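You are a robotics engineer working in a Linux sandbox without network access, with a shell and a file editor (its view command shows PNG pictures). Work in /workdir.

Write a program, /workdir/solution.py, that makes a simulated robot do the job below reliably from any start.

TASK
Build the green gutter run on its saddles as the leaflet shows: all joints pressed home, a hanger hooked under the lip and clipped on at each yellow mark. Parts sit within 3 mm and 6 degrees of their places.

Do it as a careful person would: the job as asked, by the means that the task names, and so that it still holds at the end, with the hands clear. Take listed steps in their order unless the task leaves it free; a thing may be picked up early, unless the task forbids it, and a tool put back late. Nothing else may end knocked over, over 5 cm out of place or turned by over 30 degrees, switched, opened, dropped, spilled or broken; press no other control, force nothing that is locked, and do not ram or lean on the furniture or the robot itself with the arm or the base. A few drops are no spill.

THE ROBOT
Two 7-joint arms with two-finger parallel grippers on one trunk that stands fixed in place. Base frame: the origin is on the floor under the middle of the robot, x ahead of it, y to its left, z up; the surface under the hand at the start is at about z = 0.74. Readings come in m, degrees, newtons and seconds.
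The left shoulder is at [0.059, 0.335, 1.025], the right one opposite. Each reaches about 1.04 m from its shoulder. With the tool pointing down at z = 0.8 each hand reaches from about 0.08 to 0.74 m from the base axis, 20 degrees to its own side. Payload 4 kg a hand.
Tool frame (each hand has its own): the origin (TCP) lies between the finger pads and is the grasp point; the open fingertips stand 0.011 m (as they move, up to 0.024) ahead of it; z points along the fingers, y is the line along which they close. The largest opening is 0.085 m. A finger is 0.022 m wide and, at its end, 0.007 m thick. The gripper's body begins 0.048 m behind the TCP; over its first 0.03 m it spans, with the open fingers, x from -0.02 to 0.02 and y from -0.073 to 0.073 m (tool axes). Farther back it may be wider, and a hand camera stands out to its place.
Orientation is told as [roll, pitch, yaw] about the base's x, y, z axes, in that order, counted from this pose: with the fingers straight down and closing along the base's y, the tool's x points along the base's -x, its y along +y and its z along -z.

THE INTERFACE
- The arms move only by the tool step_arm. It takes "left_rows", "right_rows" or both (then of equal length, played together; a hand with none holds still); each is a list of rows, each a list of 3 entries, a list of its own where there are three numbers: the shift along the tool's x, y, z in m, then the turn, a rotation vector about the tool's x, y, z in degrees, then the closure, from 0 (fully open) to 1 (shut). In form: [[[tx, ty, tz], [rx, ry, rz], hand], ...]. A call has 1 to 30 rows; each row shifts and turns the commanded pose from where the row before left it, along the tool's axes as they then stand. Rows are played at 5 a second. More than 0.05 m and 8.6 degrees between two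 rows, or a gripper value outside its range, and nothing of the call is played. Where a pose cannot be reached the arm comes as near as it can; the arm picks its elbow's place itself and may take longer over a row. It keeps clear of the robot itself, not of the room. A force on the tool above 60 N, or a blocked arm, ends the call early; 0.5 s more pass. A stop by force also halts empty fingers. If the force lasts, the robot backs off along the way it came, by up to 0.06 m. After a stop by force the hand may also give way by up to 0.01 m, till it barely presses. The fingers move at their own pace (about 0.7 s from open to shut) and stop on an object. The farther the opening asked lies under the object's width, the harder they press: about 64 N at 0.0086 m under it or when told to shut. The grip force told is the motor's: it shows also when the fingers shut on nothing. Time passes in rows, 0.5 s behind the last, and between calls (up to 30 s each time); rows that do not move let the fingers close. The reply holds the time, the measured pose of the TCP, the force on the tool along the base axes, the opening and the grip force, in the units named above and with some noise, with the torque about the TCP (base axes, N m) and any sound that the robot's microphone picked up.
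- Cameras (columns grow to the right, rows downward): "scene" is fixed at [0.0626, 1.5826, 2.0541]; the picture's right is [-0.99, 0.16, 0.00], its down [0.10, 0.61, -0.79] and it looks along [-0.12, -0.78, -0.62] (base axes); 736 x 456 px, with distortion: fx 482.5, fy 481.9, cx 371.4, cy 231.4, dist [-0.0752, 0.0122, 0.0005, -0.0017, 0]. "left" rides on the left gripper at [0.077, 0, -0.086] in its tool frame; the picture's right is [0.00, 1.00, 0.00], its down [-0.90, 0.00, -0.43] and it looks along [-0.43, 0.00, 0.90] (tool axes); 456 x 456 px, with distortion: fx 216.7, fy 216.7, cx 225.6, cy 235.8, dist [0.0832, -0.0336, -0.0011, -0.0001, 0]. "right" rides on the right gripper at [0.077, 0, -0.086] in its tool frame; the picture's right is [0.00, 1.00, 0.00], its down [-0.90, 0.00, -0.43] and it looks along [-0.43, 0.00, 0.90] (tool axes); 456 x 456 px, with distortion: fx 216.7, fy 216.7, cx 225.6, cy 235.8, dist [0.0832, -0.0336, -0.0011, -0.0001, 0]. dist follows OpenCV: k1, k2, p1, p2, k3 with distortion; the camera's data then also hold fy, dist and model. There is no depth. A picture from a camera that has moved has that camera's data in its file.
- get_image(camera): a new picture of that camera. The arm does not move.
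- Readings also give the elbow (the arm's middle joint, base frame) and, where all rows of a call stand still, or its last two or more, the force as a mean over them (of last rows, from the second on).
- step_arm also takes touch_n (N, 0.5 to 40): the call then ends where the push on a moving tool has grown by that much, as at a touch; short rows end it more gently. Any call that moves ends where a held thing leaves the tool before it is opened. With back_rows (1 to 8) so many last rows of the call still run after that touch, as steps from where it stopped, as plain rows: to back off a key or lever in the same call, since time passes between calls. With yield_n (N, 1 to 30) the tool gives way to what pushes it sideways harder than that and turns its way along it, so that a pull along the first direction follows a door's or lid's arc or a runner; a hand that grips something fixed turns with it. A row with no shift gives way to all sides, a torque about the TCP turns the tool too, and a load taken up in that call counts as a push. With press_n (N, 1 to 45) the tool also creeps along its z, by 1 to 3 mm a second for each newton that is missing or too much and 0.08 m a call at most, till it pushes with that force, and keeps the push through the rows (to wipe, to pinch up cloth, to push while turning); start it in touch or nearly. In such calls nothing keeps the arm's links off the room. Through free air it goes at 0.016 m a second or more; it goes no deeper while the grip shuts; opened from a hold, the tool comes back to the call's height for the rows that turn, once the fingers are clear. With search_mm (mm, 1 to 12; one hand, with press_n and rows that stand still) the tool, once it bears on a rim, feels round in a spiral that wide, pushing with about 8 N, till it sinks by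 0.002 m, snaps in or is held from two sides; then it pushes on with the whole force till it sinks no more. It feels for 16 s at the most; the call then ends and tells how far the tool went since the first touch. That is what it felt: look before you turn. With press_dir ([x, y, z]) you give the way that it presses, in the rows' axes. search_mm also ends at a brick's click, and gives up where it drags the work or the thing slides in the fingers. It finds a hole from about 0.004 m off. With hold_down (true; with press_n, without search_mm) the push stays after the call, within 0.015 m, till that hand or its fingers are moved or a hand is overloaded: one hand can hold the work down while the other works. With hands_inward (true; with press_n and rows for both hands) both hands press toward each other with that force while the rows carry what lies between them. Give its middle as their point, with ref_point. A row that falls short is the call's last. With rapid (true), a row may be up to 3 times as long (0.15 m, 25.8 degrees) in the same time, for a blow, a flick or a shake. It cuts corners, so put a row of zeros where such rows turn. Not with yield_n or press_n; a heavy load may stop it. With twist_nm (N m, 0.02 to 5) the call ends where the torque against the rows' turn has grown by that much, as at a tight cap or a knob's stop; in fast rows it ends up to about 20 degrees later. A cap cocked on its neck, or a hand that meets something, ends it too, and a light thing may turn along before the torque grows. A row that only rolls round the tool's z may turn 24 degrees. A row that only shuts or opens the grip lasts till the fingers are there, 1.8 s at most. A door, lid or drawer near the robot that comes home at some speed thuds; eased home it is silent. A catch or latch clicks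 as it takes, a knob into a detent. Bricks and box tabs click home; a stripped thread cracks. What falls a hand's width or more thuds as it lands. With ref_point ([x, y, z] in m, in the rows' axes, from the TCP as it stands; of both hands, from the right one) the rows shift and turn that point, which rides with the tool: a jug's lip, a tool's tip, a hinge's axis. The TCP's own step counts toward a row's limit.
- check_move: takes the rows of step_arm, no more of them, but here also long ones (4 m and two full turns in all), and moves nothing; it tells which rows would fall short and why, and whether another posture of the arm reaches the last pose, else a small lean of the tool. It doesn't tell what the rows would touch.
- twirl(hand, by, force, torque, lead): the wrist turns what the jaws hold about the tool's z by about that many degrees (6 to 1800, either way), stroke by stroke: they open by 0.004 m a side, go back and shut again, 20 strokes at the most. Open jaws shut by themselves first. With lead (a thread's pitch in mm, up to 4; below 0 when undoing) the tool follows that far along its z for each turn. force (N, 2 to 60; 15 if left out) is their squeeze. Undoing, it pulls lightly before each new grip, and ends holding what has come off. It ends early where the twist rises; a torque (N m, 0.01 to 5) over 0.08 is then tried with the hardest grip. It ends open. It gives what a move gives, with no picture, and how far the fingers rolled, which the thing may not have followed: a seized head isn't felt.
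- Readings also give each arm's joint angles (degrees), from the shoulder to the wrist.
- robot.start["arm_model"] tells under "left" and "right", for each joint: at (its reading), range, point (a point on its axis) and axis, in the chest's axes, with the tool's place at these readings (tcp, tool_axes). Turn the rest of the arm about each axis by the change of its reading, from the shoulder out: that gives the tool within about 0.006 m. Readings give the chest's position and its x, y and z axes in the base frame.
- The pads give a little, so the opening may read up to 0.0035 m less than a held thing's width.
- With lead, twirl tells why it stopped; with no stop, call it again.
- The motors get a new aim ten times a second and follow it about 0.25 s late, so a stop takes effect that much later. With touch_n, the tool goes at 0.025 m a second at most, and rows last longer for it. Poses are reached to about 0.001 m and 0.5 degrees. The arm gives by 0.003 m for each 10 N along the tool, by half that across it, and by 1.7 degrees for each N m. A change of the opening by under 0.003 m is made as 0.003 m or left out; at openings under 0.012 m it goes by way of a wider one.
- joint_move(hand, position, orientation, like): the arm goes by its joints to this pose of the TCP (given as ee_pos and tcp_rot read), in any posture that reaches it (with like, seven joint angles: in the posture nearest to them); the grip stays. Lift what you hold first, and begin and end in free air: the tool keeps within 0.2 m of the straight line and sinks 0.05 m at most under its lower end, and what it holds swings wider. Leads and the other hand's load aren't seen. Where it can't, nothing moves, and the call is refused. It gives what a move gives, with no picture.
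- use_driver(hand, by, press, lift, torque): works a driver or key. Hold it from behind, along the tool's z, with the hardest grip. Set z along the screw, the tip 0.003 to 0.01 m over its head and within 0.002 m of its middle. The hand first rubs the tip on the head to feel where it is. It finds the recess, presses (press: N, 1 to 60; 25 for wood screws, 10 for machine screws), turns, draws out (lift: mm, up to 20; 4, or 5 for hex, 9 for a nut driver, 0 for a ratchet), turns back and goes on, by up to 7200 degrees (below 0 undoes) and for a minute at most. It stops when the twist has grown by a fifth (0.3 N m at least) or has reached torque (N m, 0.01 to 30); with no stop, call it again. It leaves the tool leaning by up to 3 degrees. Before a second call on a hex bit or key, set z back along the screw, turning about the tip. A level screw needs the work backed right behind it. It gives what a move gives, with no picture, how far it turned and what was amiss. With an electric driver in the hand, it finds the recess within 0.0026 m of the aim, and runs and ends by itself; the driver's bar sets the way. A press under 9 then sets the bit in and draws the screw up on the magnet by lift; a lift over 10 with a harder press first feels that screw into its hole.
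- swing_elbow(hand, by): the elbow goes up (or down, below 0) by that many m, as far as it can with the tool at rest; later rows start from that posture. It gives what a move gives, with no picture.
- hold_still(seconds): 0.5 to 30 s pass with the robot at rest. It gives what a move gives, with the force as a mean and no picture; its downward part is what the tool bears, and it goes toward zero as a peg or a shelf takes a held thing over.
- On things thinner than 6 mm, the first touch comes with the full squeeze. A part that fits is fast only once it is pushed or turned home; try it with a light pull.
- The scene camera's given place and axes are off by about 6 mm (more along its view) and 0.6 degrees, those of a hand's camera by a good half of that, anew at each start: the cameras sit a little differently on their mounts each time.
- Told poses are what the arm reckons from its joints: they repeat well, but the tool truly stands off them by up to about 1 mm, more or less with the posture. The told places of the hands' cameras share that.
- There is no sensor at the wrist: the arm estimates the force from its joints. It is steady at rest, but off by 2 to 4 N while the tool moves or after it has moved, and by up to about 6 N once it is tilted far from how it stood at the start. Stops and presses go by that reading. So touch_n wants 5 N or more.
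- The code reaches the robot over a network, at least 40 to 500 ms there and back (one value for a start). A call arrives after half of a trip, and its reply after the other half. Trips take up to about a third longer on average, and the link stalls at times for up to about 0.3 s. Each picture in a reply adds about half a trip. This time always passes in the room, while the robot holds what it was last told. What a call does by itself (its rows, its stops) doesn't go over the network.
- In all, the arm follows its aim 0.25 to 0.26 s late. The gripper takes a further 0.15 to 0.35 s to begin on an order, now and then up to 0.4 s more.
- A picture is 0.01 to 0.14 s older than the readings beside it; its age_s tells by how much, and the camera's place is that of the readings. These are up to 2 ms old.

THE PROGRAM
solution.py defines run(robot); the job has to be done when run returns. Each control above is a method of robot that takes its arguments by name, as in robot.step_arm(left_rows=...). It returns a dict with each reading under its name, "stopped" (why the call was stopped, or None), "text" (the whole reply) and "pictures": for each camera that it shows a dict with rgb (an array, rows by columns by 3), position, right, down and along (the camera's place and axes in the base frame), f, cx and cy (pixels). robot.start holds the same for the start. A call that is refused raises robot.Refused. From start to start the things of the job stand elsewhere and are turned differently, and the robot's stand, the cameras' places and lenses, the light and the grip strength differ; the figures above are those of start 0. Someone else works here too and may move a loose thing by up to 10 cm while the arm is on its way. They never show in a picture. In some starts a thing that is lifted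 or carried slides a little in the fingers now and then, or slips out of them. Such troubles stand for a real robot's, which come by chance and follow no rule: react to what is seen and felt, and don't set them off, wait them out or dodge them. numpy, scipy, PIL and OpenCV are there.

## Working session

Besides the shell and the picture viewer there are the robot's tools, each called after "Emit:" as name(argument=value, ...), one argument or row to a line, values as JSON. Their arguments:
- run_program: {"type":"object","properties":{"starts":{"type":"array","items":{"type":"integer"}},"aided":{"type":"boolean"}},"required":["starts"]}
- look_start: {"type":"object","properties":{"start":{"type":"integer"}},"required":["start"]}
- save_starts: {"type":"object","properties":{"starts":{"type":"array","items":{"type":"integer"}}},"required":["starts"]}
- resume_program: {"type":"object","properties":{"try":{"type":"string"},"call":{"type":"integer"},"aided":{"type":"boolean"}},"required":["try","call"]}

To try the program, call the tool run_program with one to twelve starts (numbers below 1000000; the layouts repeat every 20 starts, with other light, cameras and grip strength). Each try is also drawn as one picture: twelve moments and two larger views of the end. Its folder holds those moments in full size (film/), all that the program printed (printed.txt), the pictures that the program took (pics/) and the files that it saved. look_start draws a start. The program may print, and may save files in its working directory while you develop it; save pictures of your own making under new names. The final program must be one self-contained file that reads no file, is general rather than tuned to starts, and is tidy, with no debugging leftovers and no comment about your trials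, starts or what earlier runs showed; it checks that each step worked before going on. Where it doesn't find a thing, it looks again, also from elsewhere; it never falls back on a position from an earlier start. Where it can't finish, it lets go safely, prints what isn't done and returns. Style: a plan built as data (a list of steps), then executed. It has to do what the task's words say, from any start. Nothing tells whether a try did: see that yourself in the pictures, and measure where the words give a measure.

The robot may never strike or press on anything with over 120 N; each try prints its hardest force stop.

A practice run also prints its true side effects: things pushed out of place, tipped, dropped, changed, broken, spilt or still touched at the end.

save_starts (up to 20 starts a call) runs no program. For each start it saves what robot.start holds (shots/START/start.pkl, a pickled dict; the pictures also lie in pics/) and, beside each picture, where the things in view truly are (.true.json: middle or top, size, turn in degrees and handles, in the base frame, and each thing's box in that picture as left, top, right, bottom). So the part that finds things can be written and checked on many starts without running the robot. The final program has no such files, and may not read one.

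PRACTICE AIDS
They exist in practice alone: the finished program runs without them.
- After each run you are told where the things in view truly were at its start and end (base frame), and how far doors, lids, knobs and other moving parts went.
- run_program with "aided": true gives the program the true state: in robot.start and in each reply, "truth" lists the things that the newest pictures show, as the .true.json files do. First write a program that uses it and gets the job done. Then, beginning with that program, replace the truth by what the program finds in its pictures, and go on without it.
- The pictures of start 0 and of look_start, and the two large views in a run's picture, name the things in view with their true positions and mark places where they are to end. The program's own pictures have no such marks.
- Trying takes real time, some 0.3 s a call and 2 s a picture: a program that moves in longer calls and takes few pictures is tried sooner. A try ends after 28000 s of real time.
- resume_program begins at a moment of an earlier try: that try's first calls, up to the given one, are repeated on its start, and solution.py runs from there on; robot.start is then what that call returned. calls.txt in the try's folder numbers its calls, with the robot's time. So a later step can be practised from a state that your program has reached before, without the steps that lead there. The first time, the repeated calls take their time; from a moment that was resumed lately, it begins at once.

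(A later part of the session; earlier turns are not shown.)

```bash
cd /workdir; cat src/j_steps.py
```

```text
# ---------------------------------------------------------------- the steps

SIDE = 15.0  # from the TCP to the flat side of the open gripper
SADDLE = -238.0  # the near face of the short gutter's first saddle
HARDEST = 54  # the most that a joint is pressed with
ATTEMPTS = 5  # at each step
HOOKING = [(-30, 110, 30), (-36, 64, 30), (-47, 63.5, 30), (-52, 65, 30), (-56.5, 67, 22), (-59, 67.5, 15), (-58, 67.5, 8),
           (-55, 67, 4), (-54, 67, 0)]  # the way of a hanger's heel: x, z and tilt


def hanger_place(y, x, z, tilt):
    """A hanger whose heel, the foot of its hook, is at this place, with its back end raised by the tilt."""
    return at(x, y, z) @ turn("y", -tilt) @ at(58.5, 0, -6)


class Job(Handling):

    # ---- pressing

    def along(self, arm, by):
        """The arm's aim, shifted along the run."""
        return at(*(by * self.long.T[:3, 1])) @ arm.aim

    def end_post(self, arm, yaw, end, gap):
        """Where the side of an open gripper stands square before an end of the run."""
        return self.long.T @ at(8, end + arm.sign * (SIDE + gap), -5) @ down(yaw)

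    def stand_by(self, arm, yaw, end):
        arm.jaws(OPEN)
        self.travel(arm, at(z=125) @ self.end_post(arm, yaw, end, 13))
        if self.track_run([self.rig.look(arm)]) < GLIMPSED and arm is self.left:
            raise Trouble("the long gutter is not where it should be")
        post = self.end_post(arm, yaw, end, 13)
        arm.go(at(z=125) @ post, at(z=30) @ post, speed=100)
        if arm.go(post, touch_n=14, may_stop=True):
            raise Trouble("something is in the way at the gutter's end")
        arm.tare()
        self.posted.append(arm)

    def hold(self, arm, grips):
        """Takes hold of the run with the first of these grips that the hand can reach."""
        room = Room(self.things)
        grip = next((grip for grip in grips if arm.reaches(at(z=60) @ self.long.T @ grip.tool)
                     and self.fits(room, self.long.T @ grip.tool, grip, 14)), None)
        if grip is None:
            raise Trouble(f"the {arm.side} hand finds no hold on the run")
        arm.jaws(OPEN)
        self.travel(arm, self.above(self.long.T @ grip.tool))
        self.track_run([self.rig.look(arm)])
        arm.jaws(grip.opening)
        arm.settle(self.long.T @ grip.tool @ at(z=-48), speed=80)
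        if arm.go(self.long.T @ grip.tool, touch_n=14, may_stop=True):
            raise Trouble("the fingers met something at the run")
        arm.jaws(0)
        arm.tare()
        self.posted.append(arm)

    def squeeze(self, part, share=1.0, square=(), most=HARDEST):
        """Both hands press toward each other, harder and harder, until a part snaps home. Returns whether it did.

        With a share under 1, the right hand takes only that much of the push and a saddle the rest.
        The hands that are to stay square work against the tilt that the push gives them."""
        arms, attitudes = self.rig.arms, {arm: arm.aim[:3, :3] for arm in square}
        span = self.left.T[1, 3] - self.right.T[1, 3]
        try:
            for want in range(5, most + 1, 4):
                if self.rig.snaps or self.left.T[1, 3] - self.right.T[1, 3] < span - 22:
                    break
                pushes = vec(*(arm.sign * arm.force @ self.long.T[:3, 1] for arm in arms))
                steps = (0.7 * (want * vec(1, share) - (pushes if share < 1 else pushes.mean()))).clip(-3, 4)
                # An arm that lags far behind its aim soon counts as blocked, so the last push is a brief one.
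                last = most == HARDEST and (want > most - 4 or max(apart(arm.T, arm.aim)[0] for arm in arms) > 32)
                if last:
                    steps = max(most - pushes[0], 8) * vec(1, share ** 0.5)
                goals = {arm: self.along(arm, -arm.sign * step) for arm, step in zip(arms, steps.clip(None, 20))}
                for arm, attitude in attitudes.items():
                    goals[arm] = goals[arm] @ screw(0.7 * unscrew(pose(rotation=arm.T[:3, :3].T @ attitude)))
                if self.rig.go({arm: [T] for arm, T in goals.items()}, speed=100 if last else 15, pause=2, may_stop=True) or last:
                    break
        finally:
            if self.rig.snaps:
                self.join(part)
            self.rig.go({arm: [arm.T] for arm in self.rig.arms}, speed=40, pause=2, may_stop=True)
        return part in self.run

    def press_home(self, arm, part, **how):
        """Lifts a sleeve that has come in low till it bears the gutter's end, which sets its height, and presses it on."""
        for _ in range(3):
            arm.go(at(z=4.5) @ arm.aim, speed=10)
            if self.squeeze(part, **how):
                return
        raise Trouble(f"the {part.name} does not snap")

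    def press_down(self, arm, is_home):
        """Presses straight down, harder and harder, until a part is home. Returns whether it is."""
        start = arm.aim
        for _ in range(14):
            if is_home() or arm.force[2] > HARDEST or arm.go(at(z=-4) @ arm.aim, speed=25, may_stop=True):
                break
        home = is_home()
        arm.go(start, speed=60, may_stop=True)
        return home

    def join(self, part):
        """Counts a part as fixed to the run."""
        part.T = self.long.T @ part.seat
        self.run.append(part)
        self.rig.snaps = 0
        for arm in self.rig.arms:
            arm.load, arm.trail = None, []

    def lies_at(self, part, place, within):
        if part.T is None:
            self.seek(part)
        return part.shape.gap(part.T, self.long.T @ place) < within

    # ---- the leaflet's steps

    def put_joiner(self, joiner):
        """The joiner is held by its lip, and a saddle backs its floor against the other hand's push."""
        left, right = self.rig.arms
        self.take([joiner], [right], [joiner.seat])
        self.stand_by(left, 90, LONG)
        self.bring(right, at(0, -38, -2) @ joiner.seat)
        left.go(self.end_post(left, 90, LONG, 0), speed=20)
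        self.slide_on(right, at(z=-2) @ joiner.seat)
        self.shift_run(SADDLE + JOINER + 4 - (inv(self.board.T) @ self.long.T @ joiner.seat)[1, 3])
        self.press_home(right, joiner, share=0.53)
        # The press leaves a strain in the grip that can spring the joint; it is let out while the joint is kept shut.
        left.go(self.along(left, -7), speed=15)
        self.let_go(right)
        self.withdraw(right)
        left.go(self.along(left, 17), speed=20)
        self.place_run(self.long.T @ at(y=-2))
        self.raise_hands()

    def shift_run(self, by):
        """Both hands, which have the run between them, slide it along its saddles."""
        self.rig.go({arm: [self.along(arm, by)] for arm in self.rig.arms}, speed=30, pause=2)
        self.place_run(self.long.T @ at(y=by))

    def slide_on(self, arm, place):
        """Slides the held part along the run into its place, against the other hand.

        Where its rim catches, it is drawn back and tried a little to one side."""
        clear, goal = arm.aim, self.tool_for(arm, place)
        for x, z in ((0, 0), (2, 0), (-2, 0), (0, 2), (2, 2), (-2, 2), (0, -2)):
            aside = at(*self.long.T[:3, :3] @ (x, 0, z))
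            arm.go(*([aside @ clear] if x or z else []), aside @ goal, speed=20, pause=2)
            if sum(hand.sign * (hand.T[1, 3] - hand.aim[1, 3]) for hand in self.rig.arms) < 7:  # else both are held apart
                if x or z:
                    arm.go(goal, speed=10)
                return
            arm.go(aside @ clear, speed=30)
        raise Trouble(f"the {arm.load.name} catches on the way in")

    def put_short(self, short):
        left, right = self.rig.arms
        if not self.lies_at(short, at(y=-4) @ short.seat, 6):
            self.take([short], [right], [short.seat])
            self.stand_by(left, 90, LONG)
            astray = inv(self.board.T @ self.home) @ self.long.T
            saddled = inv(astray) @ at(y=astray[1, 3] - 38) @ short.seat
            self.bring(right, at(z=16) @ saddled)
            right.go(self.tool_for(right, at(z=1.5) @ saddled), touch_n=8, may_stop=True)
            if not self.lies_at(short, saddled, 5):
                raise Trouble("the short gutter does not sink into its saddles")
            right.go(self.tool_for(right, at(0, -36, 1) @ short.seat), speed=20)
            left.go(self.end_post(left, 90, LONG, 0), speed=20)
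            self.slide_on(right, at(0, -2, 0.5) @ short.seat)
            self.let_go(right)
            self.withdraw(right)
        else:
            self.stand_by(left, 90, LONG)
            left.go(self.end_post(left, 90, LONG, 0), speed=20)
        end = (inv(self.long.T) @ short.T)[1, 3] - SHORT
        self.stand_by(right, 270, end)
        right.go(self.end_post(right, 270, end, 0), speed=20)
        self.shift_run(2 - (inv(self.board.T @ self.home) @ self.long.T)[1, 3])
        if not self.squeeze(short):
            raise Trouble("the short gutter does not snap")
        self.rig.go({arm: [self.along(arm, arm.sign * 10)] for arm in self.rig.arms}, speed=30)
        self.raise_hands()

    def read_marks(self):
        for lean, y in ((-35, 0), (-25, 0), (-35, -160), (-35, 160)):
            arm = self.left if y > 0 else self.right
            self.travel(arm, self.viewpoint(arm, apply(self.long.T, (40, y - 257 * (y == 0), 0)), (0, lean, 180), 220))
            views = [self.rig.look(arm)]
            self.track_run(views)
            for gutter in (self.long, self.named("short gutter")):
                for mark in yellow_marks(gutter, views, self.without(gutter)):
                    mark += (inv(self.long.T) @ gutter.T)[1, 3]
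                    if all(abs(mark - known) > 20 for known in self.marks):
                        self.marks = sorted([*self.marks, mark])
            if len(self.marks) == 3:
                return
        raise Trouble("the three yellow marks are not found")

    def put_hanger(self, number):
        y = self.marks[number]
        way = [hanger_place(y, *point) for point in HOOKING]
        hangers = [part for part in self.loose if part.name == "hanger"]
        arm = self.take([part for part in hangers if part.last_seen is not None][:1] or hangers, self.rig.arms, [way[0], way[-1]])
        hanger = arm.load
        hanger.seat = hanger_place(y, -55, 67.5, 0)
        self.bring(arm, way[0])
        arm.go(self.tool_for(arm, way[1]), speed=60)
        self.aim_at(arm, way[1])
        arm.go(*(self.tool_for(arm, place) for place in way[2:4]), speed=20, pause=0)
        self.sight(arm)
        arm.go(*(self.tool_for(arm, place) for place in way[3:6]), speed=20, spin=10, pause=0)
        self.sight(arm)
        if np.linalg.norm(arm.force) > 12:
            raise Trouble("the hanger's hook does not go under the lip")
        for place in way[5:]:
            arm.creep(self.tool_for(arm, place), speed=20, spin=10)
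        arm.creep(at(z=-5) @ arm.aim, speed=25)
        arm.go(arm.T, speed=40)
        self.let_go(arm)
        self.press_clip(arm, hanger)

    def press_clip(self, arm, hanger):
        """Presses a hooked hanger's clip down over the back wall with the shut fingertips, which also feel its height."""
        hanger.T = self.long.T @ hanger.seat
        top = hanger.T @ at(61, 0, 30) @ leaning(15) @ at(z=-fingertip(0))
        self.withdraw(arm, 50)
        arm.jaws(0)
        arm.settle(at(z=20) @ top, speed=100)
        arm.tare()
        arm.go(at(z=-4) @ top, speed=25)
        clipped = self.press_down(arm, lambda: arm.force[2] > 18 and abs(arm.T[2, 3] - top[2, 3]) < 2.5)
        self.withdraw(arm, 60)
        if not clipped:
            hanger.lose()
            raise Trouble("the hanger does not clip on")
        self.join(hanger)

    def lower_into(self, arm, heights):
        """Lowers the held part, by sight, through these heights over its seat and on till it is borne."""
        part = arm.load
        self.travel(arm, self.tool_for(arm, at(z=heights[0]) @ part.seat))
        for height in heights[1:]:
            self.aim_at(arm, at(z=height) @ part.seat)
        arm.go(self.tool_for(arm, part.seat), touch_n=9, may_stop=True)
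        arm.go(arm.T, speed=20)
        if not self.lies_at(part, part.seat, 13):
            raise Trouble(f"the {part.name} does not go in")

    def put_outlet(self, outlet):
        if not self.lies_at(outlet, outlet.seat, 8):
            arm = self.take([outlet], self.rig.arms, [outlet.seat])
            self.lower_into(arm, (125, 90, 36))
            self.let_go(arm, 66)
            outlet.T = self.long.T @ outlet.seat
            arm.go(outlet.T @ at(z=70) @ down(180), speed=60)
        else:
            arm = min(self.rig.arms, key=lambda arm: arm.stretch(outlet.T @ down(180)))
            self.travel(arm, outlet.T @ at(z=150) @ down(180))
        arm.jaws(44)
        arm.go(outlet.T @ at(z=65) @ down(180), speed=60)
        arm.tare()
        arm.go(outlet.T @ at(z=33 + fingertip(44)) @ down(180), speed=25)
        if not self.press_down(arm, lambda: self.rig.snaps > 0):
            outlet.lose()
            raise Trouble("the outlet does not snap")
        self.join(outlet)
        self.withdraw(arm, 100)

    def put_strainer(self, strainer):
        if not self.lies_at(strainer, strainer.seat, 4):
            arm = self.take([strainer], self.rig.arms, [strainer.seat])
            self.lower_into(arm, (115, 70, 28))
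            self.let_go(arm, 68)
            self.withdraw(arm)
            agree = fit([strainer], [self.rig.look(arm)], self.things, vec(2, 2, 5, 4, 4, 0.1))
            if agree < SEEN or not self.lies_at(strainer, strainer.seat, 5):
                strainer.lose()
                raise Trouble("the strainer is not seen in the outlet")
        self.join(strainer)

    def carry_cap(self, arm):
        """Takes a cap to the run's end so low that, should it slip, it stands on the board before it leaves the pads."""
        cap = arm.load
        place = at(0, arm.sign * 45, -2) @ cap.seat
        for _ in range(4):
            stand, way = arm.aim, self.way(arm, self.tool_for(arm, place))
            if arm.go(*way, touch_n=9, may_stop=True):
                arm.go(way[0], speed=30)
            else:
                self.sight_across(arm)
                if cap.shape.gap(arm.held, inv(arm.grip.tool)) < 10:
                    arm.trail = []
                    return
                stand = self.long.T @ at(z=cap.slot[2, 3] + 2) @ place @ arm.grip.tool
            arm.go(at(z=-2) @ stand, touch_n=7, may_stop=True)
            self.let_go(arm, 13)
            arm.settle(stand, speed=30)
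            self.grasp(cap, arm, arm.grip, stand)
        raise Trouble(f"the {cap.name} keeps sliding in the fingers")

    def put_cap(self, cap):
        arm, other = self.rig.arms if cap.name == "left cap" else self.rig.arms[::-1]
        self.take([cap], [arm], [cap.seat])
        self.carry_cap(arm)
        if arm is self.left:
            end = self.named("short gutter").seat[1, 3] - SHORT
            self.stand_by(other, 90, end)
            other.go(self.end_post(other, 90, end, 0), speed=20)
        else:
            self.hold(other, cap_grips(self.named("left cap")))
        arm.settle(self.tool_for(arm, at(0, arm.sign * 22, -2) @ cap.seat), speed=40, spin=10)
        arm.tare()
        self.slide_on(arm, at(0, arm.sign * 1.5, -2) @ cap.seat)
        low = arm.T[2, 3]
        self.press_home(arm, cap, square=[arm], most=45)
        arm.go(at(z=low + 3 - arm.T[2, 3]) @ arm.aim, speed=10)
        self.let_go(arm, 15)
        if arm is self.left:
            other.go(self.along(other, -10), speed=30)
        else:
            other.jaws(15)
        self.raise_hands()

    def carry_run(self, goal):
        """Both hands, which hold the run, take it to a pose in step with each other."""
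        start, six = self.long.T, unscrew(inv(self.long.T) @ goal)
        shares = np.linspace(0, 1, int(self.long.shape.gap(start, goal) / 3) + 2)[1:]
        self.rig.go({arm: [start @ screw(share * six) @ inv(start) @ arm.aim for share in shares] for arm in self.rig.arms}, pause=0)
        self.place_run(goal)

    def centre_run(self, within=1.5):
        """Sets the run back where the long gutter lay at first, with a hand on the back wall near each end."""
        for leeway in (0, 0.5, 1, 1.5):
            self.inspect()
            home = self.board.T @ self.home
            if max(part.shape.gap(part.T, home @ inv(self.long.T) @ part.T) for part in self.run) < within + leeway:
                return
            far = (-310, -225) if self.named("short gutter") in self.run else ()
            for arm, ys in (self.left, (70, 0, -30) if far else (140, 70, 0)), (self.right, far or (-95,)):
                cap = self.named(f"{arm.side} cap")
                self.hold(arm, wall_grips(ys) + (cap_grips(cap) if cap in self.run else []))
            goals = {arm: home @ inv(self.long.T) @ arm.T for arm in self.rig.arms}
            if self.off_saddles:  # it has to go over their cheeks
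                for T in at(z=max(8, 16 + home[2, 3] - self.long.T[2, 3])) @ self.long.T, at(z=14) @ home, at(z=3) @ home:
                    self.carry_run(T)
            for _ in range(5):
                for arm in goals:
                    arm.aim = arm.T
                self.rig.go({arm: [T] for arm, T in goals.items()}, speed=15, spin=10, pause=2)
                if max(apart(arm.T, T)[0] for arm, T in goals.items()) < 0.7:
                    break
            self.place_run(home)
            for arm in goals:
                arm.jaws(18)
            for arm in goals:
                self.withdraw(arm)
                arm.jaws(OPEN)
            self.posted = []
        raise Trouble("the run does not come to lie in its place")

    def stand_clear(self):
        """Backs both hands out and lays down what they hold."""
        for arm in sorted(self.rig.arms, key=lambda arm: bool(arm.load)):
            if arm.load:
                arm.retrace()
            elif arm.trail:
                arm.aim = arm.T
                arm.jaws(max(arm.width, 18))
                self.withdraw(arm)
        if self.home is not None:
            self.raise_hands()
        for arm in self.rig.arms:
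            if arm.load:
                self.put_down(arm)
            arm.jaws(OPEN)

    def count_losses(self):
        """After a joint has come apart: finds the part that has to be put on again."""
        views = self.inspect()
        ends = [part for part in self.run[1:] if part.slot is not None]
        gone = [cap for cap in ends if fit([cap], views, self.things, vec(1, 1, 1, 1, 1, 1)) < SEEN]
        for part in gone or [part for part in self.run if part.name in ("joiner", "short gutter")][-1:]:
            self.run.remove(part)
            part.lose()
        self.rig.snaps = self.rig.pops = 0

    def recover(self):
        """Makes ready for another attempt: the hands empty, the run on its saddles."""
        self.stand_clear()
        if self.rig.pops:
            self.count_losses()
        if self.home is not None:
            self.centre_run(6)


@dataclass
class Step:
    what: str
    action: Callable
    part: str = None  # the part that it puts on the run
    number: int = None  # which hanger
    failures: int = 0
    finished: bool = False

    def done(self, job):
        if self.part is None:
            return self.finished
        return sum(part.name == self.part for part in job.run) > (self.number or 0)

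    def carry_out(self, job):
        arguments = [] if self.part is None else [job.named(self.part) if self.number is None else self.number]
        self.action(job, *arguments)
        self.finished = True


def plan():
    return [Step("find the board and the parts", Job.survey),
            Step("press the joiner onto the long gutter", Job.put_joiner, "joiner"),
            Step("press the short gutter into the joiner", Job.put_short, "short gutter"),
            Step("find the yellow marks", Job.read_marks),
            *(Step(f"hook and clip on hanger {number + 1}", Job.put_hanger, "hanger", number) for number in range(3)),
            Step("press the outlet into its hole", Job.put_outlet, "outlet"),
            Step("set the strainer into the outlet", Job.put_strainer, "strainer"),
            Step("press on the left cap", Job.put_cap, "left cap"),
            Step("press on the right cap", Job.put_cap, "right cap"),
            Step("set the run in its place on the saddles", Job.centre_run)]


def execute(job, steps):
    """Carries out the steps in their order; after a trouble it goes on with the first one that is not done."""
    troubled, refused = False, job.rig.robot.Refused
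    while todo := [step for step in steps if not step.done(job)]:
        step = todo[0]
        if step.failures == ATTEMPTS:
            with suppress(Trouble, refused):
                job.stand_clear()
            print("not done:", "; ".join(step.what for step in todo))
            return
        try:
            if troubled:
                job.recover()
            else:
                step.carry_out(job)
            troubled = False
        except (Trouble, refused) as trouble:
            print(f"{step.what}: {trouble}")
            troubled = True
            step.failures += 1
    print("the gutter run is built")


def run(robot):
    execute(Job(robot), plan())
```

```bash
cd /workdir; cat src/h_bench.py
```

```text
# ---------------------------------------------------------------- looking and moving

# Places looked at first, for each hand: a spot on the board, the tool's lean about x and y, and its yaw.
SURVEY = [(((-90, 220), (0, 0, 90)), ((-90, -200), (0, 0, 90))),
          (((-110, 220), (0, -12, 180)), ((-110, -200), (0, 15, 180))),
          (((-70, 300), (0, 0, 270)), ((-90, -200), (25, 0, 270))),
          (((-110, 40), (20, 0, 270)), ((-90, -400), (0, 0, 270))),
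          (((-110, 40), (0, 12, 180)), ((-110, -400), (0, -12, 180))),
          (((-110, 40), (-25, 0, 90)), ((-90, -400), (-25, 0, 90)))]


class Bench:
    """What is known of the things on the board, and the ways to look at them and to move among them."""

    def __init__(self, robot):
        self.rig = Rig(robot)
        self.left, self.right = self.rig.arms
        self.board, self.long = Thing("board", board_shape()), Thing("long gutter", gutter_shape(LONG, HOLE))
        self.parts, self.run = kit(), [self.long]  # run: all that is joined together
        self.home = None  # the long gutter's place in the board's frame
        self.marks = []  # where along the run the hangers go
        self.posted = []  # hands that stand at the run to back it
        self.misses = []  # tool poses at which a grip has failed

    @property
    def things(self):
        return [thing for thing in (self.board, self.long, *self.parts) if thing.T is not None]

    @property
    def level(self):
        return self.board.T[2, 3] + BOARD_TOP

    @property
    def off_saddles(self):
        x, _, z = (inv(self.board.T @ self.home) @ self.long.T)[:3, 3]
        return abs(z) > 1 or abs(x) > 6

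    def without(self, *things):
        return [thing for thing in self.things if thing not in things]

    def named(self, name):
        return next(part for part in self.parts if part.name == name)

    # ---- moving

    def way(self, arm, goal, sag=0):
        """Up, across and down to a tool pose, no higher than the things under the way call for."""
        margin = 6 if arm.load else 16
        relief, points = Relief(self.without(arm.load), margin), arm.bulk
        a, b, ways = stance(arm.aim), stance(goal), []
        for corners in ([], [np.r_[a[0], b[1:]]], [np.r_[b[0], a[1:]]]):
            stances, height = [a, *corners, b], max(a[2], b[2])
            for p, q in zip(stances, stances[1:]):
                for s in np.linspace(p, q, int(np.linalg.norm((q - p) * (1, 1, 0, 2, 2, 2)) / 6) + 2):
                    height = max(height, s[2] + margin + sag - relief.room(apply(from_stance(s), points)))
            ways.append((height + 8 * len(corners), [from_stance(np.r_[s[:2], height, s[3:]]) for s in stances]))
        poses = [arm.aim, *min(ways, key=lambda entry: entry[0])[1], goal]
        return [T for last, T in zip(poses, poses[1:]) if max(apart(last, T)) > 0.5] or [goal]

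    def travel(self, arm, goal, sag=0):
        """Takes a hand to a tool pose in free air, after the other hand has made room.

        sag is how much lower than believed its load may hang."""
        other = arm.other
        if not other.load and other not in self.posted and arm.sign * (goal[1, 3] - other.T[1, 3]) < 300:
            self.park(other)
        for afresh in (arm.twisted and not arm.load, True):
            if afresh:
                arm.go(at(z=max(0, self.level + 310 - arm.T[2, 3])) @ arm.aim)
                self.unwind(arm)
            try:
                arm.go(*self.way(arm, goal, sag), speed=150 if arm.load else 220)
            finally:
                arm.aim, arm.trail = arm.T, []
            if apart(arm.T, goal)[0] < 8 and apart(arm.T, goal)[1] < 4:
                return
            if afresh or "out of reach" not in self.rig.now["text"]:
                break
        raise Trouble(f"the {arm.side} hand does not reach its place")

    def unwind(self, arm):
        """Brings an arm to the posture in which its wrist can turn the tool freely both ways."""
        for x, y, z, lean in ((0.55, 0.22, 1.1, 15), (0.45, 0.3, 1.08, 0), (0.5, 0.35, 1.15, 0), (0.55, 0.4, 1.05, 10)):
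            try:
                self.rig.call("joint_move", hand=arm.side, position=[x, arm.sign * y, z], orientation=[0, -lean, 180],
                              like=[0, 15, 0, 85, 0, 80, 0])
            except self.rig.robot.Refused:
                continue
            arm.aim, arm.trail = arm.T, []
            return
        raise Trouble(f"the {arm.side} arm finds no way to its working posture")

    def park(self, arm):
        x, y, z = self.board.T[:3, 3]
        arm.go(*self.way(arm, at(430, y - 100 + arm.sign * 450, z + 250) @ down(180)), speed=220)
        arm.aim, arm.trail = arm.T, []

    def raise_hands(self):
        self.posted = []
        self.rig.go({arm: [at(z=max(0, self.level + 175 - arm.T[2, 3])) @ arm.aim] for arm in self.rig.arms}, speed=150)
        for arm in self.rig.arms:
            arm.aim, arm.trail = arm.T, []

    def withdraw(self, arm, by=70):
        arm.aim = arm.T
        arm.go(arm.aim @ at(z=-by), speed=100)
        arm.trail = []

    # ---- looking

    def viewpoint(self, arm, spot, lean_and_yaw, distance=265):
        """A tool pose, as near as can be to this lean, from which the camera has a spot in the middle of its clear field."""
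        relief = Relief(self.things, 20)
        changes = [(x, y, far) for x in range(-30, 31, 10) for y in range(-30, 31, 10) for far in range(0, 150, 15)]
        for x, y, far in sorted(changes, key=lambda change: np.hypot(*change[:2]) + change[2] / 5):
            T = from_stance(np.r_[spot, vec(x, y, 0) + lean_and_yaw]) @ at(*(-EYE - (distance + far) * vec(-0.15, 0, 0.99)))
            if arm.reaches(T) and relief.room(apply(T, hand_shape(85).cloud)) > 15:
                return T
        raise Trouble(f"the {arm.side} hand cannot look there")

    def find_board(self):
        views = list(self.rig.first_views)
        for arm in self.rig.arms:
            self.unwind(arm)
        for shift in (0, 170, -170):
            self.rig.go({arm: [at(500, arm.sign * 220 + shift, 1120) @ leaning(28)] for arm in self.rig.arms})
            views += [self.rig.look(arm) for arm in self.rig.arms]
            if Search(views, [], vec(250, -550, 780), vec(900, 650, 890), 5).find([self.long, self.board], 788) > GLIMPSED:
                return
        raise Trouble("the long gutter is not in sight")

    def survey(self):
        self.find_board()
        views = {arm: [] for arm in self.rig.arms}
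        for stations in SURVEY:
            self.rig.go({arm: [self.viewpoint(arm, apply(self.board.T, (*spot, BOARD_TOP)), attitude, 280)]
                         for arm, (spot, attitude) in zip(views, stations)}, pause=2)
            for arm in views:
                views[arm].append(self.rig.look(arm))
        for arm in views:
            arm.trail = []
        self.take_stock(views)

    def take_stock(self, views):
        """Calibrates the cameras and finds everything, from each hand's views."""
        xs, ys = np.meshgrid(*(np.arange(low + 6, high - 6) for low, high in (BOARD_X, BOARD_Y)), indexing="ij")
        grid = apply(self.board.T, np.stack([xs, ys, np.full_like(xs, BOARD_TOP)], -1))
        for arm in views:
            arm.camera.wood = np.median([view.wood_tone() for view in views[arm]], axis=0)
        level = np.mean([calibrate(arm.camera, views[arm], grid, self.level) for arm in views])
        views = sum(views.values(), [])
        heading = np.degrees(np.arctan2(self.board.T[1, 0], self.board.T[0, 0]))
        self.board.T = self.long.T = at(*self.board.T[:2, 3], level - BOARD_TOP) @ turn("z", heading)
        fit([self.long, self.board], views, [], vec(8, 8, 0.01, 0.001, 0.001, 2), reaches=(12, 9, 5, 3, 2))
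        fit([self.board], views, self.things, vec(2, 2, 0.01, 0.001, 0.001, 0.5))
        if self.track_run(views) < SEEN:
            raise Trouble("the long gutter is not where it seemed to be")
        self.home = inv(self.board.T) @ self.long.T
        for cap in (part for part in self.parts if part.slot is not None):
            cap.T = self.board.T @ cap.slot
            if fit([cap], views, self.things, vec(4, 2, 1, 3, 1, 2)) < SEEN:
                cap.T = None
        search = self.search(views, self.things)
        for part in self.parts:
            if part.T is None:
                if search.find([part], self.level) > FOUND:
                    search.strike_out(part)
                else:
                    part.T = None
        self.marks = yellow_marks(self.long, views, self.without(self.long))

    def search(self, views, known, middle=None):
        if middle is None:
            points = apply(self.board.T, self.board.shape.cloud)
            return Search(views, known, points.min(axis=0) - (30, 30, 0), points.max(axis=0) + (30, 30, 60))
        return Search(views, known, np.r_[middle[:2] - 190, self.level - 15], np.r_[middle[:2] + 190, self.level + 160])

    def place_run(self, T):
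        self.long.T = T
        for part in self.run[1:]:
            part.T = T @ part.seat

    def track_run(self, views, slack=vec(1.5, 2.5, 0.01, 0.001, 0.001, 0.3), **how):
        """Corrects where the run lies, by its green parts."""
        before, green = self.long.T, [thing for thing in self.run if GREEN in thing.shape.stuff]
        agree = fit(green, views, self.things, slack, before @ at(20, -80, 0), **how)
        self.place_run(self.long.T if agree > SEEN else before)
        return agree

    def inspect(self):
        """Looks along the whole run, and finds it and the board anew: the run may have slid, rolled or been knocked aside."""
        views = []
        for ys, attitude in (((150, -200), (0, -25, 180)), ((60, -340), (0, 0, 180))):
            self.rig.go({arm: self.way(arm, self.viewpoint(arm, apply(self.board.T, (0, y, 0)), attitude, 290))
                         for arm, y in zip(self.rig.arms, ys)})
            views += [self.rig.look(arm) for arm in self.rig.arms]
        for arm in self.rig.arms:
            arm.trail = []
        fit([self.board], views, self.things, vec(4, 6, 0.01, 0.001, 0.001, 1), reaches=(9, 5, 3, 2))
        home, tried = self.board.T @ self.home, []
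        y = (inv(home) @ self.long.T)[1, 3]
        flat, free = vec(4, 6, 0.01, 0.001, 0.001, 1), vec(5, 6, 3, 1, 5, 1.5)
        for start, slack in (*((at(y=y + by), flat) for by in (0, -15, -30, -45, 15)),
                             (at(6, y, 3) @ turn("y", -6), free), (at(-6, y, 3) @ turn("y", 6), free)):
            self.place_run(home @ start)
            agree = self.track_run(views, slack)
            if slack is flat or apart(home, self.long.T)[1] > 3:
                tried.append((agree, self.long.T))
            if agree > 0.5 and slack is flat:
                break
        if max(agree for agree, _ in tried) < SEEN:
            for guess in self.search(views, self.without(*self.run)).guesses(self.long.shape):
                self.place_run(guess)
                tried.append((self.track_run(views, vec(9, 12, 9, 5, 9, 5), reaches=(15, 12, 9, 5, 3, 2)), self.long.T))
        agree, T = max(tried, key=lambda entry: entry[0])
        self.place_run(T)
        if agree < SEEN:
            raise Trouble("the run is not seen on its saddles")
        return views

    def sight(self, arm):
        """Looks at what a hand holds, which may have slid in the fingers, and at the run."""
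        view, part, before = self.rig.look(arm), arm.load, arm.load.T
        if arm.likeness.follow(view, part, arm.T) < 0.45:
            part.T = before
            if not part.shape.is_round:  # a round part centres itself in its hole
                raise Trouble(f"the {part.name} is not seen in the hand")
        arm.held = inv(arm.T) @ part.T
        self.track_run([view])

    def sight_across(self, arm):
        """Lets the other hand look at a held cap, which the hand's own camera sees only edge on."""
        cap, other = arm.load, arm.other
        other.jaws(OPEN)
        self.travel(other, self.viewpoint(other, cap.middle, (38 * arm.sign, 0, 180), 290))
        views, before, middle = [self.rig.look(other)], cap.T, at(*cap.shape.middle)
        self.track_run(views)
        starts = [[at(z=-slide) @ before] for slide in (0, 8, 16, 24, 32)]
        if best_fit([cap], starts, views, self.things, vec(3, 0.2, 4, 2, 4, 0.2), 0.6, reaches=(9, 5, 3, 2)) < SEEN:
            cap.T = before
            raise Trouble(f"the {cap.name} is not seen in the hand")
        slide = unscrew(inv(before @ middle) @ cap.T @ middle) * (1, 0, 1, 0, 1, 0)  # the pads keep it in its plane
        cap.T = before @ middle @ screw(slide) @ inv(middle)
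        arm.held = inv(arm.T) @ cap.T

    def sight_swing(self, arm):
        """Looks how far a cap that is pinched by its flared rim has swung about the fingertips."""
        cap, pivot = arm.load, at(*apply(arm.T, (0, 0, fingertip(0) - 4)))
        starts = [[pivot @ turn("z", swing) @ inv(pivot) @ cap.T] for swing in (0, 10, -10)]
        if best_fit([cap], starts, [self.rig.look(arm)], self.things, vec(1, 2, 2, 6, 3, 6), frame=pivot,
                    reaches=(12, 9, 5, 3, 2)) > GLIMPSED:
            arm.held = inv(arm.T) @ cap.T

    def seek(self, part):
        """Looks for a part around where it was, then all over the board."""
        places = [] if part.last_seen is None else [apply(part.last_seen, part.shape.middle)]
        places += [apply(self.board.T, (-70, y, 0)) for y in (250, 30, -200, -420)]
        for place in places:
            arm = self.left if place[1] > 0 else self.right
            arm.jaws(OPEN)
            views = []
            for attitude in ((-10, 0, 270), (0, -25, 180), (0, 10, 180), (10, 0, 90)):
                self.travel(arm, self.viewpoint(arm, np.r_[place[:2], self.level], attitude, 300))
                views.append(self.rig.look(arm))
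            self.track_run(views)
            search = self.search(views, self.things, place)
            tried = [(search.find([part], self.level) + 0.05, part.T)]
            if tried[0][0] < 0.5:
                lying = [T for rest, _ in part.rests[1:] for T in search.guesses(part.shape, self.level, rest, 2)]
                tried.append((search.find([part], hunches=[part.last_seen, *lying]), part.T))
            agree, part.T = max(tried, key=lambda entry: entry[0])
            if agree > FOUND and all(np.linalg.norm(part.middle - other.middle) > 12 for other in self.without(part)
                                     if other.name == part.name):
                return
            part.T = None
        raise Trouble(f"the {part.name} is not in sight")
```

```bash
cd /workdir; cat dev/hooks.py; cat dev/lib.py dev/off.py; grep -n "long gutter" runs/087_start333/log.txt | head -20
```

```text
# ================= DEV HOOKS
import pickle,time,os,traceback
np.set_printoptions(suppress=True,precision=1,linewidth=200)
_log=open('log.txt','w',buffering=1)
J=open('joints.txt','w',buffering=1)
def log(*a): print(*a,file=_log)
class D: n=0; job=None; truth=None; pic=0; G=np.zeros(3); t0=time.time(); depth=0
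_NAMES={'long gutter':'long','short gutter':'short','left cap':'left-hand','right cap':'right-hand'}
def _truth(t):
    if not D.truth or t.name=='board': return ''
    c=[u for u in D.truth if _NAMES.get(t.name,t.name) in u['name']]
    if not c: return ''
    p=apply(t.T,t.shape.cloud); m=t.middle; u=min(c,key=lambda u:np.linalg.norm(np.array(u['centre'])*1000-m))
    return f"err{m-np.array(u['centre'])*1000} y{u.get('yaw')} t{u.get('tilt')}"
def _pose(t): return f"{t.name} {t.middle-D.G} {Rot.from_matrix(t.T[:3,:3]).as_euler('xyz',degrees=True)}"
_call=Rig.call
def call(self,control,**k):
    r=_call(self,control,**k); D.n+=1; l=self.now
    s=' '.join(x for x in l['text'].split('\n') if x.startswith('heard') or 'reach' in x)
    out=f"#{D.n} [{l['clock']:.0f}]"
    for a in self.arms:
        if f'{a.side}_rows' in k or k.get('hand')==a.side:
            st=stance(a.T); out+=f" {a.side[0].upper()}{st[:3]-D.G}{st[3:]} F{a.force.round().astype(int)} w{a.width:.1f} d{apart(a.T,a.aim)[0]:.1f}"
            J.write(f"{D.n} {a.side} {a.read('joint angles')} {a.read('elbow')*1000} {a.read('wrist_force')}\n")
    log(out,(r or '')[:90],s[:70]); return r
Rig.call=call
def look(self,arm):
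    r=self.robot.get_image(camera=arm.side); D.n+=1; D.truth=r.get('truth'); pic=r['pictures'][arm.side]
    v=View(pic,arm.camera,[a.hand for a in self.arms]); v.n=D.n; j=D.job
    pickle.dump(dict(pic={k:(cv2.imencode('.png',x)[1] if k=='rgb' else x) for k,x in pic.items()},side=arm.side,truth=D.truth,hands=[(a.T,a.width) for a in self.arms],error=arm.camera.error,wood=arm.camera.wood,
        things=[(t.name,t.T) for t in j.things],load=[j.things.index(a.load) if a.load in j.things else None for a in self.arms],run=[j.things.index(t) for t in j.run if t in j.things]),open(f'v{D.n:03d}.pkl','wb'))
    log(f"#{D.n} look {arm.side}"); return v
Rig.look=look
def _wrapfit(f,name):
    def g(things,*a,**k):
        D.depth+=1; before=things[0].T
        try: r=f(things,*a,**k)
        finally: D.depth-=1
        if not D.depth:
            t=things[0]; mv='' if before is None else f"moved{t.middle-apply(before,t.shape.middle)}"
            log(f"     {name} {r:.2f} n{getattr(fit0,'n',0) or getattr(globals()['fit'],'n',0)} {getattr(globals()['best_fit'],'all','') if name=='best' else ''} {_pose(t)} {mv} {_truth(t)}")
        return r
    return g
fit0=fit; fit=_wrapfit(fit,'fit'); best_fit=_wrapfit(best_fit,'best')
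_init=Bench.__init__
def init(self,robot): D.job=self; _init(self,robot)
Bench.__init__=init
def _wrapstep(cls,name):
    f=getattr(cls,name)
    def g(self,*a,**k):
        log(f"--- {name} {[getattr(x,'name',getattr(x,'side',x)) for x in a if not isinstance(x,(list,tuple,np.ndarray))]} real {time.time()-D.t0:.0f}")
        try: r=f(self,*a,**k)
        except Exception as e:
            log('!!!',name,type(e).__name__,e if isinstance(e,Trouble) else traceback.format_exc()); raise
        if name=='find_board': D.G=np.r_[np.round(self.long.T[:2,3]/10)*10,788]
        if name in('survey','read_marks'): log('marks',np.array(self.marks),'level',self.level,[a.camera.error for a in self.rig.arms])
        return r
    setattr(cls,name,g)
for _n in dir(Job):
    if _n.startswith('put_') or _n in STEPS_LOGGED: _wrapstep(Job,_n)

_follow=Likeness.follow
def follow(self,view,part,tool):
    r=_follow(self,view,part,tool); log(f"     follow {r:.2f} {Likeness.info[0]} {_pose(part)} {_truth(part)}"); return r
Likeness.follow=follow

# state for resumed runs
def _save(job,name):
    pickle.dump(dict(G=D.G,things=[t.T for t in (job.board,job.long,*job.parts)],seats=[p.seat for p in job.parts],run=[job.parts.index(p) for p in job.run[1:]],home=job.home,marks=job.marks,
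        cams=[(a.camera.error,a.camera.wood) for a in job.rig.arms],closure=[a.closure for a in job.rig.arms],aims=[a.aim for a in job.rig.arms]),open(name,'wb'))
def _load(job,name):
    d=pickle.load(open(name,'rb')); D.G=d['G']
    for t,T in zip((job.board,job.long,*job.parts),d['things']): t.T=T
    for p,s in zip(job.parts,d['seats']): p.seat=s
    job.run+=[job.parts[i] for i in d['run']]; job.home=d['home']; job.marks=d['marks']
    for a,c,cl,aim in zip(job.rig.arms,d['cams'],d['closure'],d['aims']): a.camera.error,a.camera.wood=c; a.closure=cl; a.aim=aim
_carry=Step.carry_out
def carry_out(self,job):
    if job.home is not None: _save(job,f's{D.n:03d}.pkl')
    log(f'=== {self.what} (state {D.n})'); return _carry(self,job)
Step.carry_out=carry_out
_can=Arm.can_pass
def can_pass(self,*way):
    r=_can(self,*way); D.n+=1; log(f'#{D.n} can_pass',self.side,r,stance(way[1])-np.r_[D.G,0,0,0],stance(way[-1])-np.r_[D.G,0,0,0]); return r
Arm.can_pass=can_pass
import glob,pickle,time,sys,os
os.chdir('/workdir')
for _f in sorted(glob.glob('/workdir/src/[a-y]_*.py')): exec(compile(open(_f).read(),_f,'exec'),globals())
np.set_printoptions(suppress=True,precision=2,linewidth=170)
def truth(T,name): return [t for t in T if name in t['name']]
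def tile(ims,cols,out='/workdir/pics/m.png'):
    h=max(i.shape[0] for i in ims);w=max(i.shape[1] for i in ims);rows=(len(ims)+cols-1)//cols
    M=np.zeros((h*rows,w*cols,3),np.uint8)
    for k,i in enumerate(ims): M[k//cols*h:k//cols*h+i.shape[0],k%cols*w:k%cols*w+i.shape[1]]=i
    cv2.imwrite(out,M)
import functools
hand_shape=functools.lru_cache(None)(hand_shape)
def shapes(): return dict(long=gutter_shape(LONG,HOLE),short=gutter_shape(SHORT),joiner=joiner_shape(),lcap=cap_shape(-1),rcap=cap_shape(1),hanger=hanger_shape(),outlet=outlet_shape(),strainer=strainer_shape(),board=board_shape())
def true_things(T,S):
    out=[]
    for t in T:
        n=t['name']; c=np.array(t['centre'])*1000; yaw=t.get('yaw',0)
        if 'long' in n: out.append(Thing('long',S['long'],pose(c)@turn('z',yaw+90)@at(0,0,-45)))
        elif 'short' in n: out.append(Thing('short',S['short'],pose(c)@turn('z',yaw)@at(0,0,-45)))
        elif 'joiner' in n: out.append(Thing('joiner',S['joiner'],pose(c)@turn('z',yaw)@at(0,0,-43)))
        elif 'left-hand' in n: out.append(Thing('lcap',S['lcap'],pose(c)@at(0,7,-43)))
        elif 'right-hand' in n: out.append(Thing('rcap',S['rcap'],pose(c)@at(0,-7,-43)))
        elif 'hanger' in n: out.append(Thing('hanger',S['hanger'],pose(c)@turn('z',yaw+90)@at(0,0,-21)))
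        elif 'outlet' in n: out.append(Thing('outlet',S['outlet'],pose(c)@at(0,0,-16.5)))
        elif 'strainer' in n: out.append(Thing('strainer',S['strainer'],pose(c)@at(0,0,-37.5)))
    return out
def handthings(hands): return [Thing('hand',hand_shape(round(w)),pose(p,R)) for p,R,w in hands]
def load_survey(f,S):
    d=pickle.load(open(f,'rb')); G=d['G']; cf=f.replace('.pkl','_cal.pkl')
    cams=pickle.load(open(cf,'rb')) if os.path.exists(cf) else {}
    views=[]; out={}
    for side in ('left','right'):
        cam=Camera(); vs=[View(v['pic'],cam,handthings(v['hands'])) for v in d['views'] if v['side']==side]
        if side in cams: cam.error,z=cams[side]
        else:
            xs,ys=np.meshgrid(np.arange(-245,105.),np.arange(-545,345.),indexing='ij'); grid=np.stack([xs+G[0],ys+G[1],0*xs],-1)
            z=calibrate(cam,vs[1:],grid,752.)
        out[side]=(cam.error,z); cam.level=z
        for i,v in enumerate(vs): v.side=side; v.tag=f'{side[0]}{i}'
        views+=vs
    pickle.dump(out,open(cf,'wb'))
    T=list(d['start'])
    for v in d['views']:
        for t in v['truth'] or []:
            if not any(t['name']==u['name'] and t['centre']==u['centre'] for u in T): T.append(t)
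    th=true_things(T,S); th.append(Thing('board',S['board'],at(round(G[0]/10)*10,G[1],788)))
    return views,th,G
PAL=np.array([(60,140,200),(0,160,0),(130,110,110),(255,200,200),(255,0,255),(255,255,255),(0,0,0),(0,255,255),(0,0,160),(70,70,70)],np.uint8)
def render(view,things,step=1):
    u,v=np.meshgrid(np.arange(0,456,step),np.arange(0,456,step)); rays=view.rays(np.stack([u,v],-1))*100
    st=np.concatenate([cast(view.T[:3,3],r,things+view.near)[0] for r in np.array_split(rays,20)])
    return st.reshape(u.shape)
def overlay(view,things,s=2,box=None,match=False,only=None,gain=1.0,edges=()):
    x0,y0,x1,y1=box or (0,0,456,456)
    im=cv2.resize((255*(view.rgb[y0:y1,x0:x1,::-1]/255)**(1/gain)).astype(np.uint8),None,fx=s,fy=s,interpolation=cv2.INTER_CUBIC)
    def dot(uv,c,r=1):
        for p in uv: cv2.circle(im,tuple(np.round(((p-(x0,y0)+0.5)*s-0.5)*8).astype(int)),int(r*8),c,-1,cv2.LINE_AA,3)
    for t in things:
        if only and t.name not in only: continue
        o=Outline(view,t,[x for x in things if x is not t])
        if not len(o.points): continue
        p=view.pixels(o.points)
        if match:
            uv,c=o.match(np.eye(4),2); ok=(c>0.4)&(np.linalg.norm(uv-p,axis=1)<1); dot(p[ok],(0,255,255),0.6); dot(p[~ok],(0,0,255),0.6)
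        else: dot(p,(0,0,255),0.6)
    for t in edges: dot(view.pixels(apply(t.T,t.shape.edge)).clip(-50,500),(255,255,0),0.5)
    cv2.putText(im,getattr(view,'tag',''),(4,16),0,0.55,(0,255,255),1)
    return im
def load_close(f,views,side=None):
    d=pickle.load(open(f,'rb')); p=np.array(d['pic']['position'])*1000
    r=d.get('read',{})
    if side is None:
        side=min(('left','right'),key=lambda s:np.linalg.norm(np.array(r[s+'_ee_pos'])*1000-p)) if 'left_ee_pos' in r else None
    v=View(d['pic'],next(v.camera for v in views if v.side==(side or 'left'))); v.side=side; v.tag=f.split('/')[-1][:-4]; v.truth=d.get('truth')
    E=np.eye(4); E[:3,:3]=np.array([[0,1,0],[-0.9026,0,-0.4305],[-0.4305,0,0.9026]]).T; E[:3,3]=(77,0,-86)
    v.tool=v.told@inv(E); v.near=[Thing('hand',hand_shape(85),v.tool)]
    return v
def around(view,t,pad=12):
    uv=view.pixels(apply(t.T,t.shape.cloud)); a=(uv.min(0)-pad).clip(0,456).astype(int); b=(uv.max(0)+pad).clip(0,456).astype(int); return (a[0],a[1],b[0],b[1])
def zoom(view,th,t,size=600,**k):
    b=around(view,t); s=size/max(b[2]-b[0],b[3]-b[1]); return overlay(view,th,s,b,**k)
SIDE4=dict(h_s0='left',h_s1='left',h_top='left',j_top='right',j_y90='right',j_y90b='right',l_end='right',l_end2='left',l_top='left',lc_top='left',o_s1='left',o_s2='left',rc_in='right',rc_in2='right',rc_out='right',rc_top='right',s_end0='right',s_end1='right',sad_top='right',w_s='left',w_top='left')

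# ---- v-files of runs
_SH={}
def SH():
    if not _SH:
        s=shapes(); _SH.update({'board':s['board'],'long gutter':s['long'],'short gutter':s['short'],'joiner':s['joiner'],'hanger':s['hanger'],'outlet':s['outlet'],'strainer':s['strainer'],'left cap':s['lcap'],'right cap':s['rcap']})
    return _SH
def loadv(run,n):
    f=glob.glob(f'/workdir/runs/{run}*/v{n:03d}.pkl')[0]; d=pickle.load(open(f,'rb')); pic=dict(d['pic']); pic['rgb']=cv2.imdecode(pic['rgb'],1)
    cam=Camera(); cam.error=d['error']; cam.wood=d['wood']
    v=View(pic,cam,[Thing('hand',hand_shape(round(w)),T) for T,w in d['hands']]); v.side=d['side']; v.tag=f'{run}.{n}'; v.truth=d['truth']
    k=0 if v.side=='left' else 1; v.tool=d['hands'][k][0]; v.width=d['hands'][k][1]
    th=[Thing(nm,SH()[nm],T) for nm,T in d['things']]; v.load=None if d['load'][k] is None else th[d['load'][k]]; v.run=[th[i] for i in d['run']]
    return v,th
def tr(v,t):
    N={'long gutter':'long','short gutter':'short','left cap':'left-hand','right cap':'right-hand'}
    c=[u for u in v.truth or [] if N.get(t.name,t.name) in u['name']]
    return min(c,key=lambda u:np.linalg.norm(np.array(u['centre'])*1000-t.middle)) if c else None
exec(open('/workdir/dev/lib.py').read())
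class FakeRobot:
    class Refused(Exception): pass
    def __init__(self):
        self.start=pickle.load(open(sorted(glob.glob('/workdir/shots/*/start.pkl'))[0],'rb'))
def loadjob(f):
    job=Job(FakeRobot()); d=pickle.load(open(f,'rb')); job.G=d['G']
    for t,T in zip((job.board,job.long,*job.parts),d['things']): t.T=T
    for p,s in zip(job.parts,d['seats']): p.seat=s
    job.run+=[job.parts[i] for i in d['run']]; job.home=d['home']; job.marks=d['marks']
    return job
9:     best 0.62 n3451 [0.61, 0.09, 0.61, 0.07, 0.62, 0.08, 0.61, 0.09] long gutter [520.5  97.5 832.7] [ 0.9 -0.6  0. ]  err[-0.5 -2.5 -0.3] y-90.0 t0
28:     fit 0.72 n3393  long gutter [ 0.8 -0.5 44.8] [0. 0. 0.] moved[-0.1  1.3 -0. ] err[-0.2 -0.5 -0.2] y-90.0 t0
30:     fit 0.85 n1264  long gutter [ 1.  -0.7 44.8] [0. 0. 0.] moved[ 0.1 -0.2  0. ] err[-0.  -0.7 -0.2] y-90.0 t0
41:=== press the joiner onto the long gutter (state 23)
55:     fit 0.90 n144  long gutter [ 0.6 -0.5 44.8] [ 0.  0. -0.] moved[-0.4  0.2  0. ] err[-0.4 -0.5 -0.2] y-90.0 t0
61:     fit 0.63 n72  long gutter [ 1.7  0.1 44.8] [ 0.   0.  -0.1] moved[ 1.1  0.6 -0. ] err[ 0.7  0.1 -0.2] y-90.0 t0
96:     fit 0.90 n142  long gutter [  2.  -44.4  44.8] [ 0.   0.  -0.1] moved[0.4 0.2 0. ] err[ 0.  -0.4 -0.2] y-90.0 t0
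114:     fit 0.75 n1124  long gutter [  3.  -44.4  44.8] [0.  0.  0.1] moved[ 1.5 -0.1  0. ] err[ 1.  -0.4 -0.2] y-90.0 t0
118:     fit 0.57 n216  long gutter [  3.9 -44.7  44.8] [ 0.  0. -0.] moved[ 0.9 -0.3 -0. ] err[ 1.9 -0.7 -0.2] y-90.0 t0
126:     fit 0.58 n234  long gutter [  4.5 -43.4  44.8] [ 0.   0.  -0.1] moved[0.5 1.3 0. ] err[ 1.5  0.6 -0.2] y-90.0 t0
147:     fit 0.68 n1203  long gutter [ 1.  -1.9 44.8] [0.  0.  0.1] moved[-0.5 -0.6  0. ] err[ 1.  -0.9 -0.2] y-90.0 t0
161:     fit 0.45 n149  long gutter [ 1.1 -2.7 44.8] [0.  0.  0.1] moved[ 0.1 -0.8 -0. ] err[ 1.1 -1.7 -0.2] y-90.0 t0
179:     fit 0.44 n143  long gutter [ 1.3 -2.7 44.8] [0.  0.  0.1] moved[ 0.2 -0.1 -0. ] err[ 1.3 -1.7 -0.2] y-90.0 t0
192:     fit 0.90 n146  long gutter [ 0.6 -1.8 44.8] [0. 0. 0.] moved[-0.8  1.   0. ] err[ 0.6 -0.8 -0.2] y-90.0 t0
198:     fit 0.45 n118  long gutter [ 1.3 -0.9 44.8] [0. 0. 0.] moved[0.7 0.9 0. ] err[ 1.3  0.1 -0.2] y-90.0 t0
210:     fit 0.00 n118  long gutter [ 1.3 -0.9 44.8] [0. 0. 0.] moved[0. 0. 0.] err[-0.7 -1.9 -0.2] y-90.0 t0
233:     fit 0.71 n196  long gutter [ 2.9 -0.6 44.8] [0.  0.  0.1] moved[ 1.6 -1.2  0. ] err[ 0.9 -0.6 -0.2] y-90.0 t0
252:     fit 0.68 n46  long gutter [ 3.2 -0.4 44.8] [0.  0.  0.1] moved[ 0.3  0.1 -0. ] err[ 1.2 -0.4 -0.2] y-90.0 t0
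258:     fit 0.36 n39  long gutter [ 3.1 -0.6 44.8] [0.  0.  0.1] moved[-0.  -0.1  0. ] err[ 1.1 -0.6 -0.2] y-90.0 t0
264:     fit 0.48 n41  long gutter [ 2.9 -0.8 44.8] [ 0.   0.  -0.1] moved[-0.3 -0.2 -0. ] err[ 1.9 -0.8 -0.2] y-90.0 t1
```

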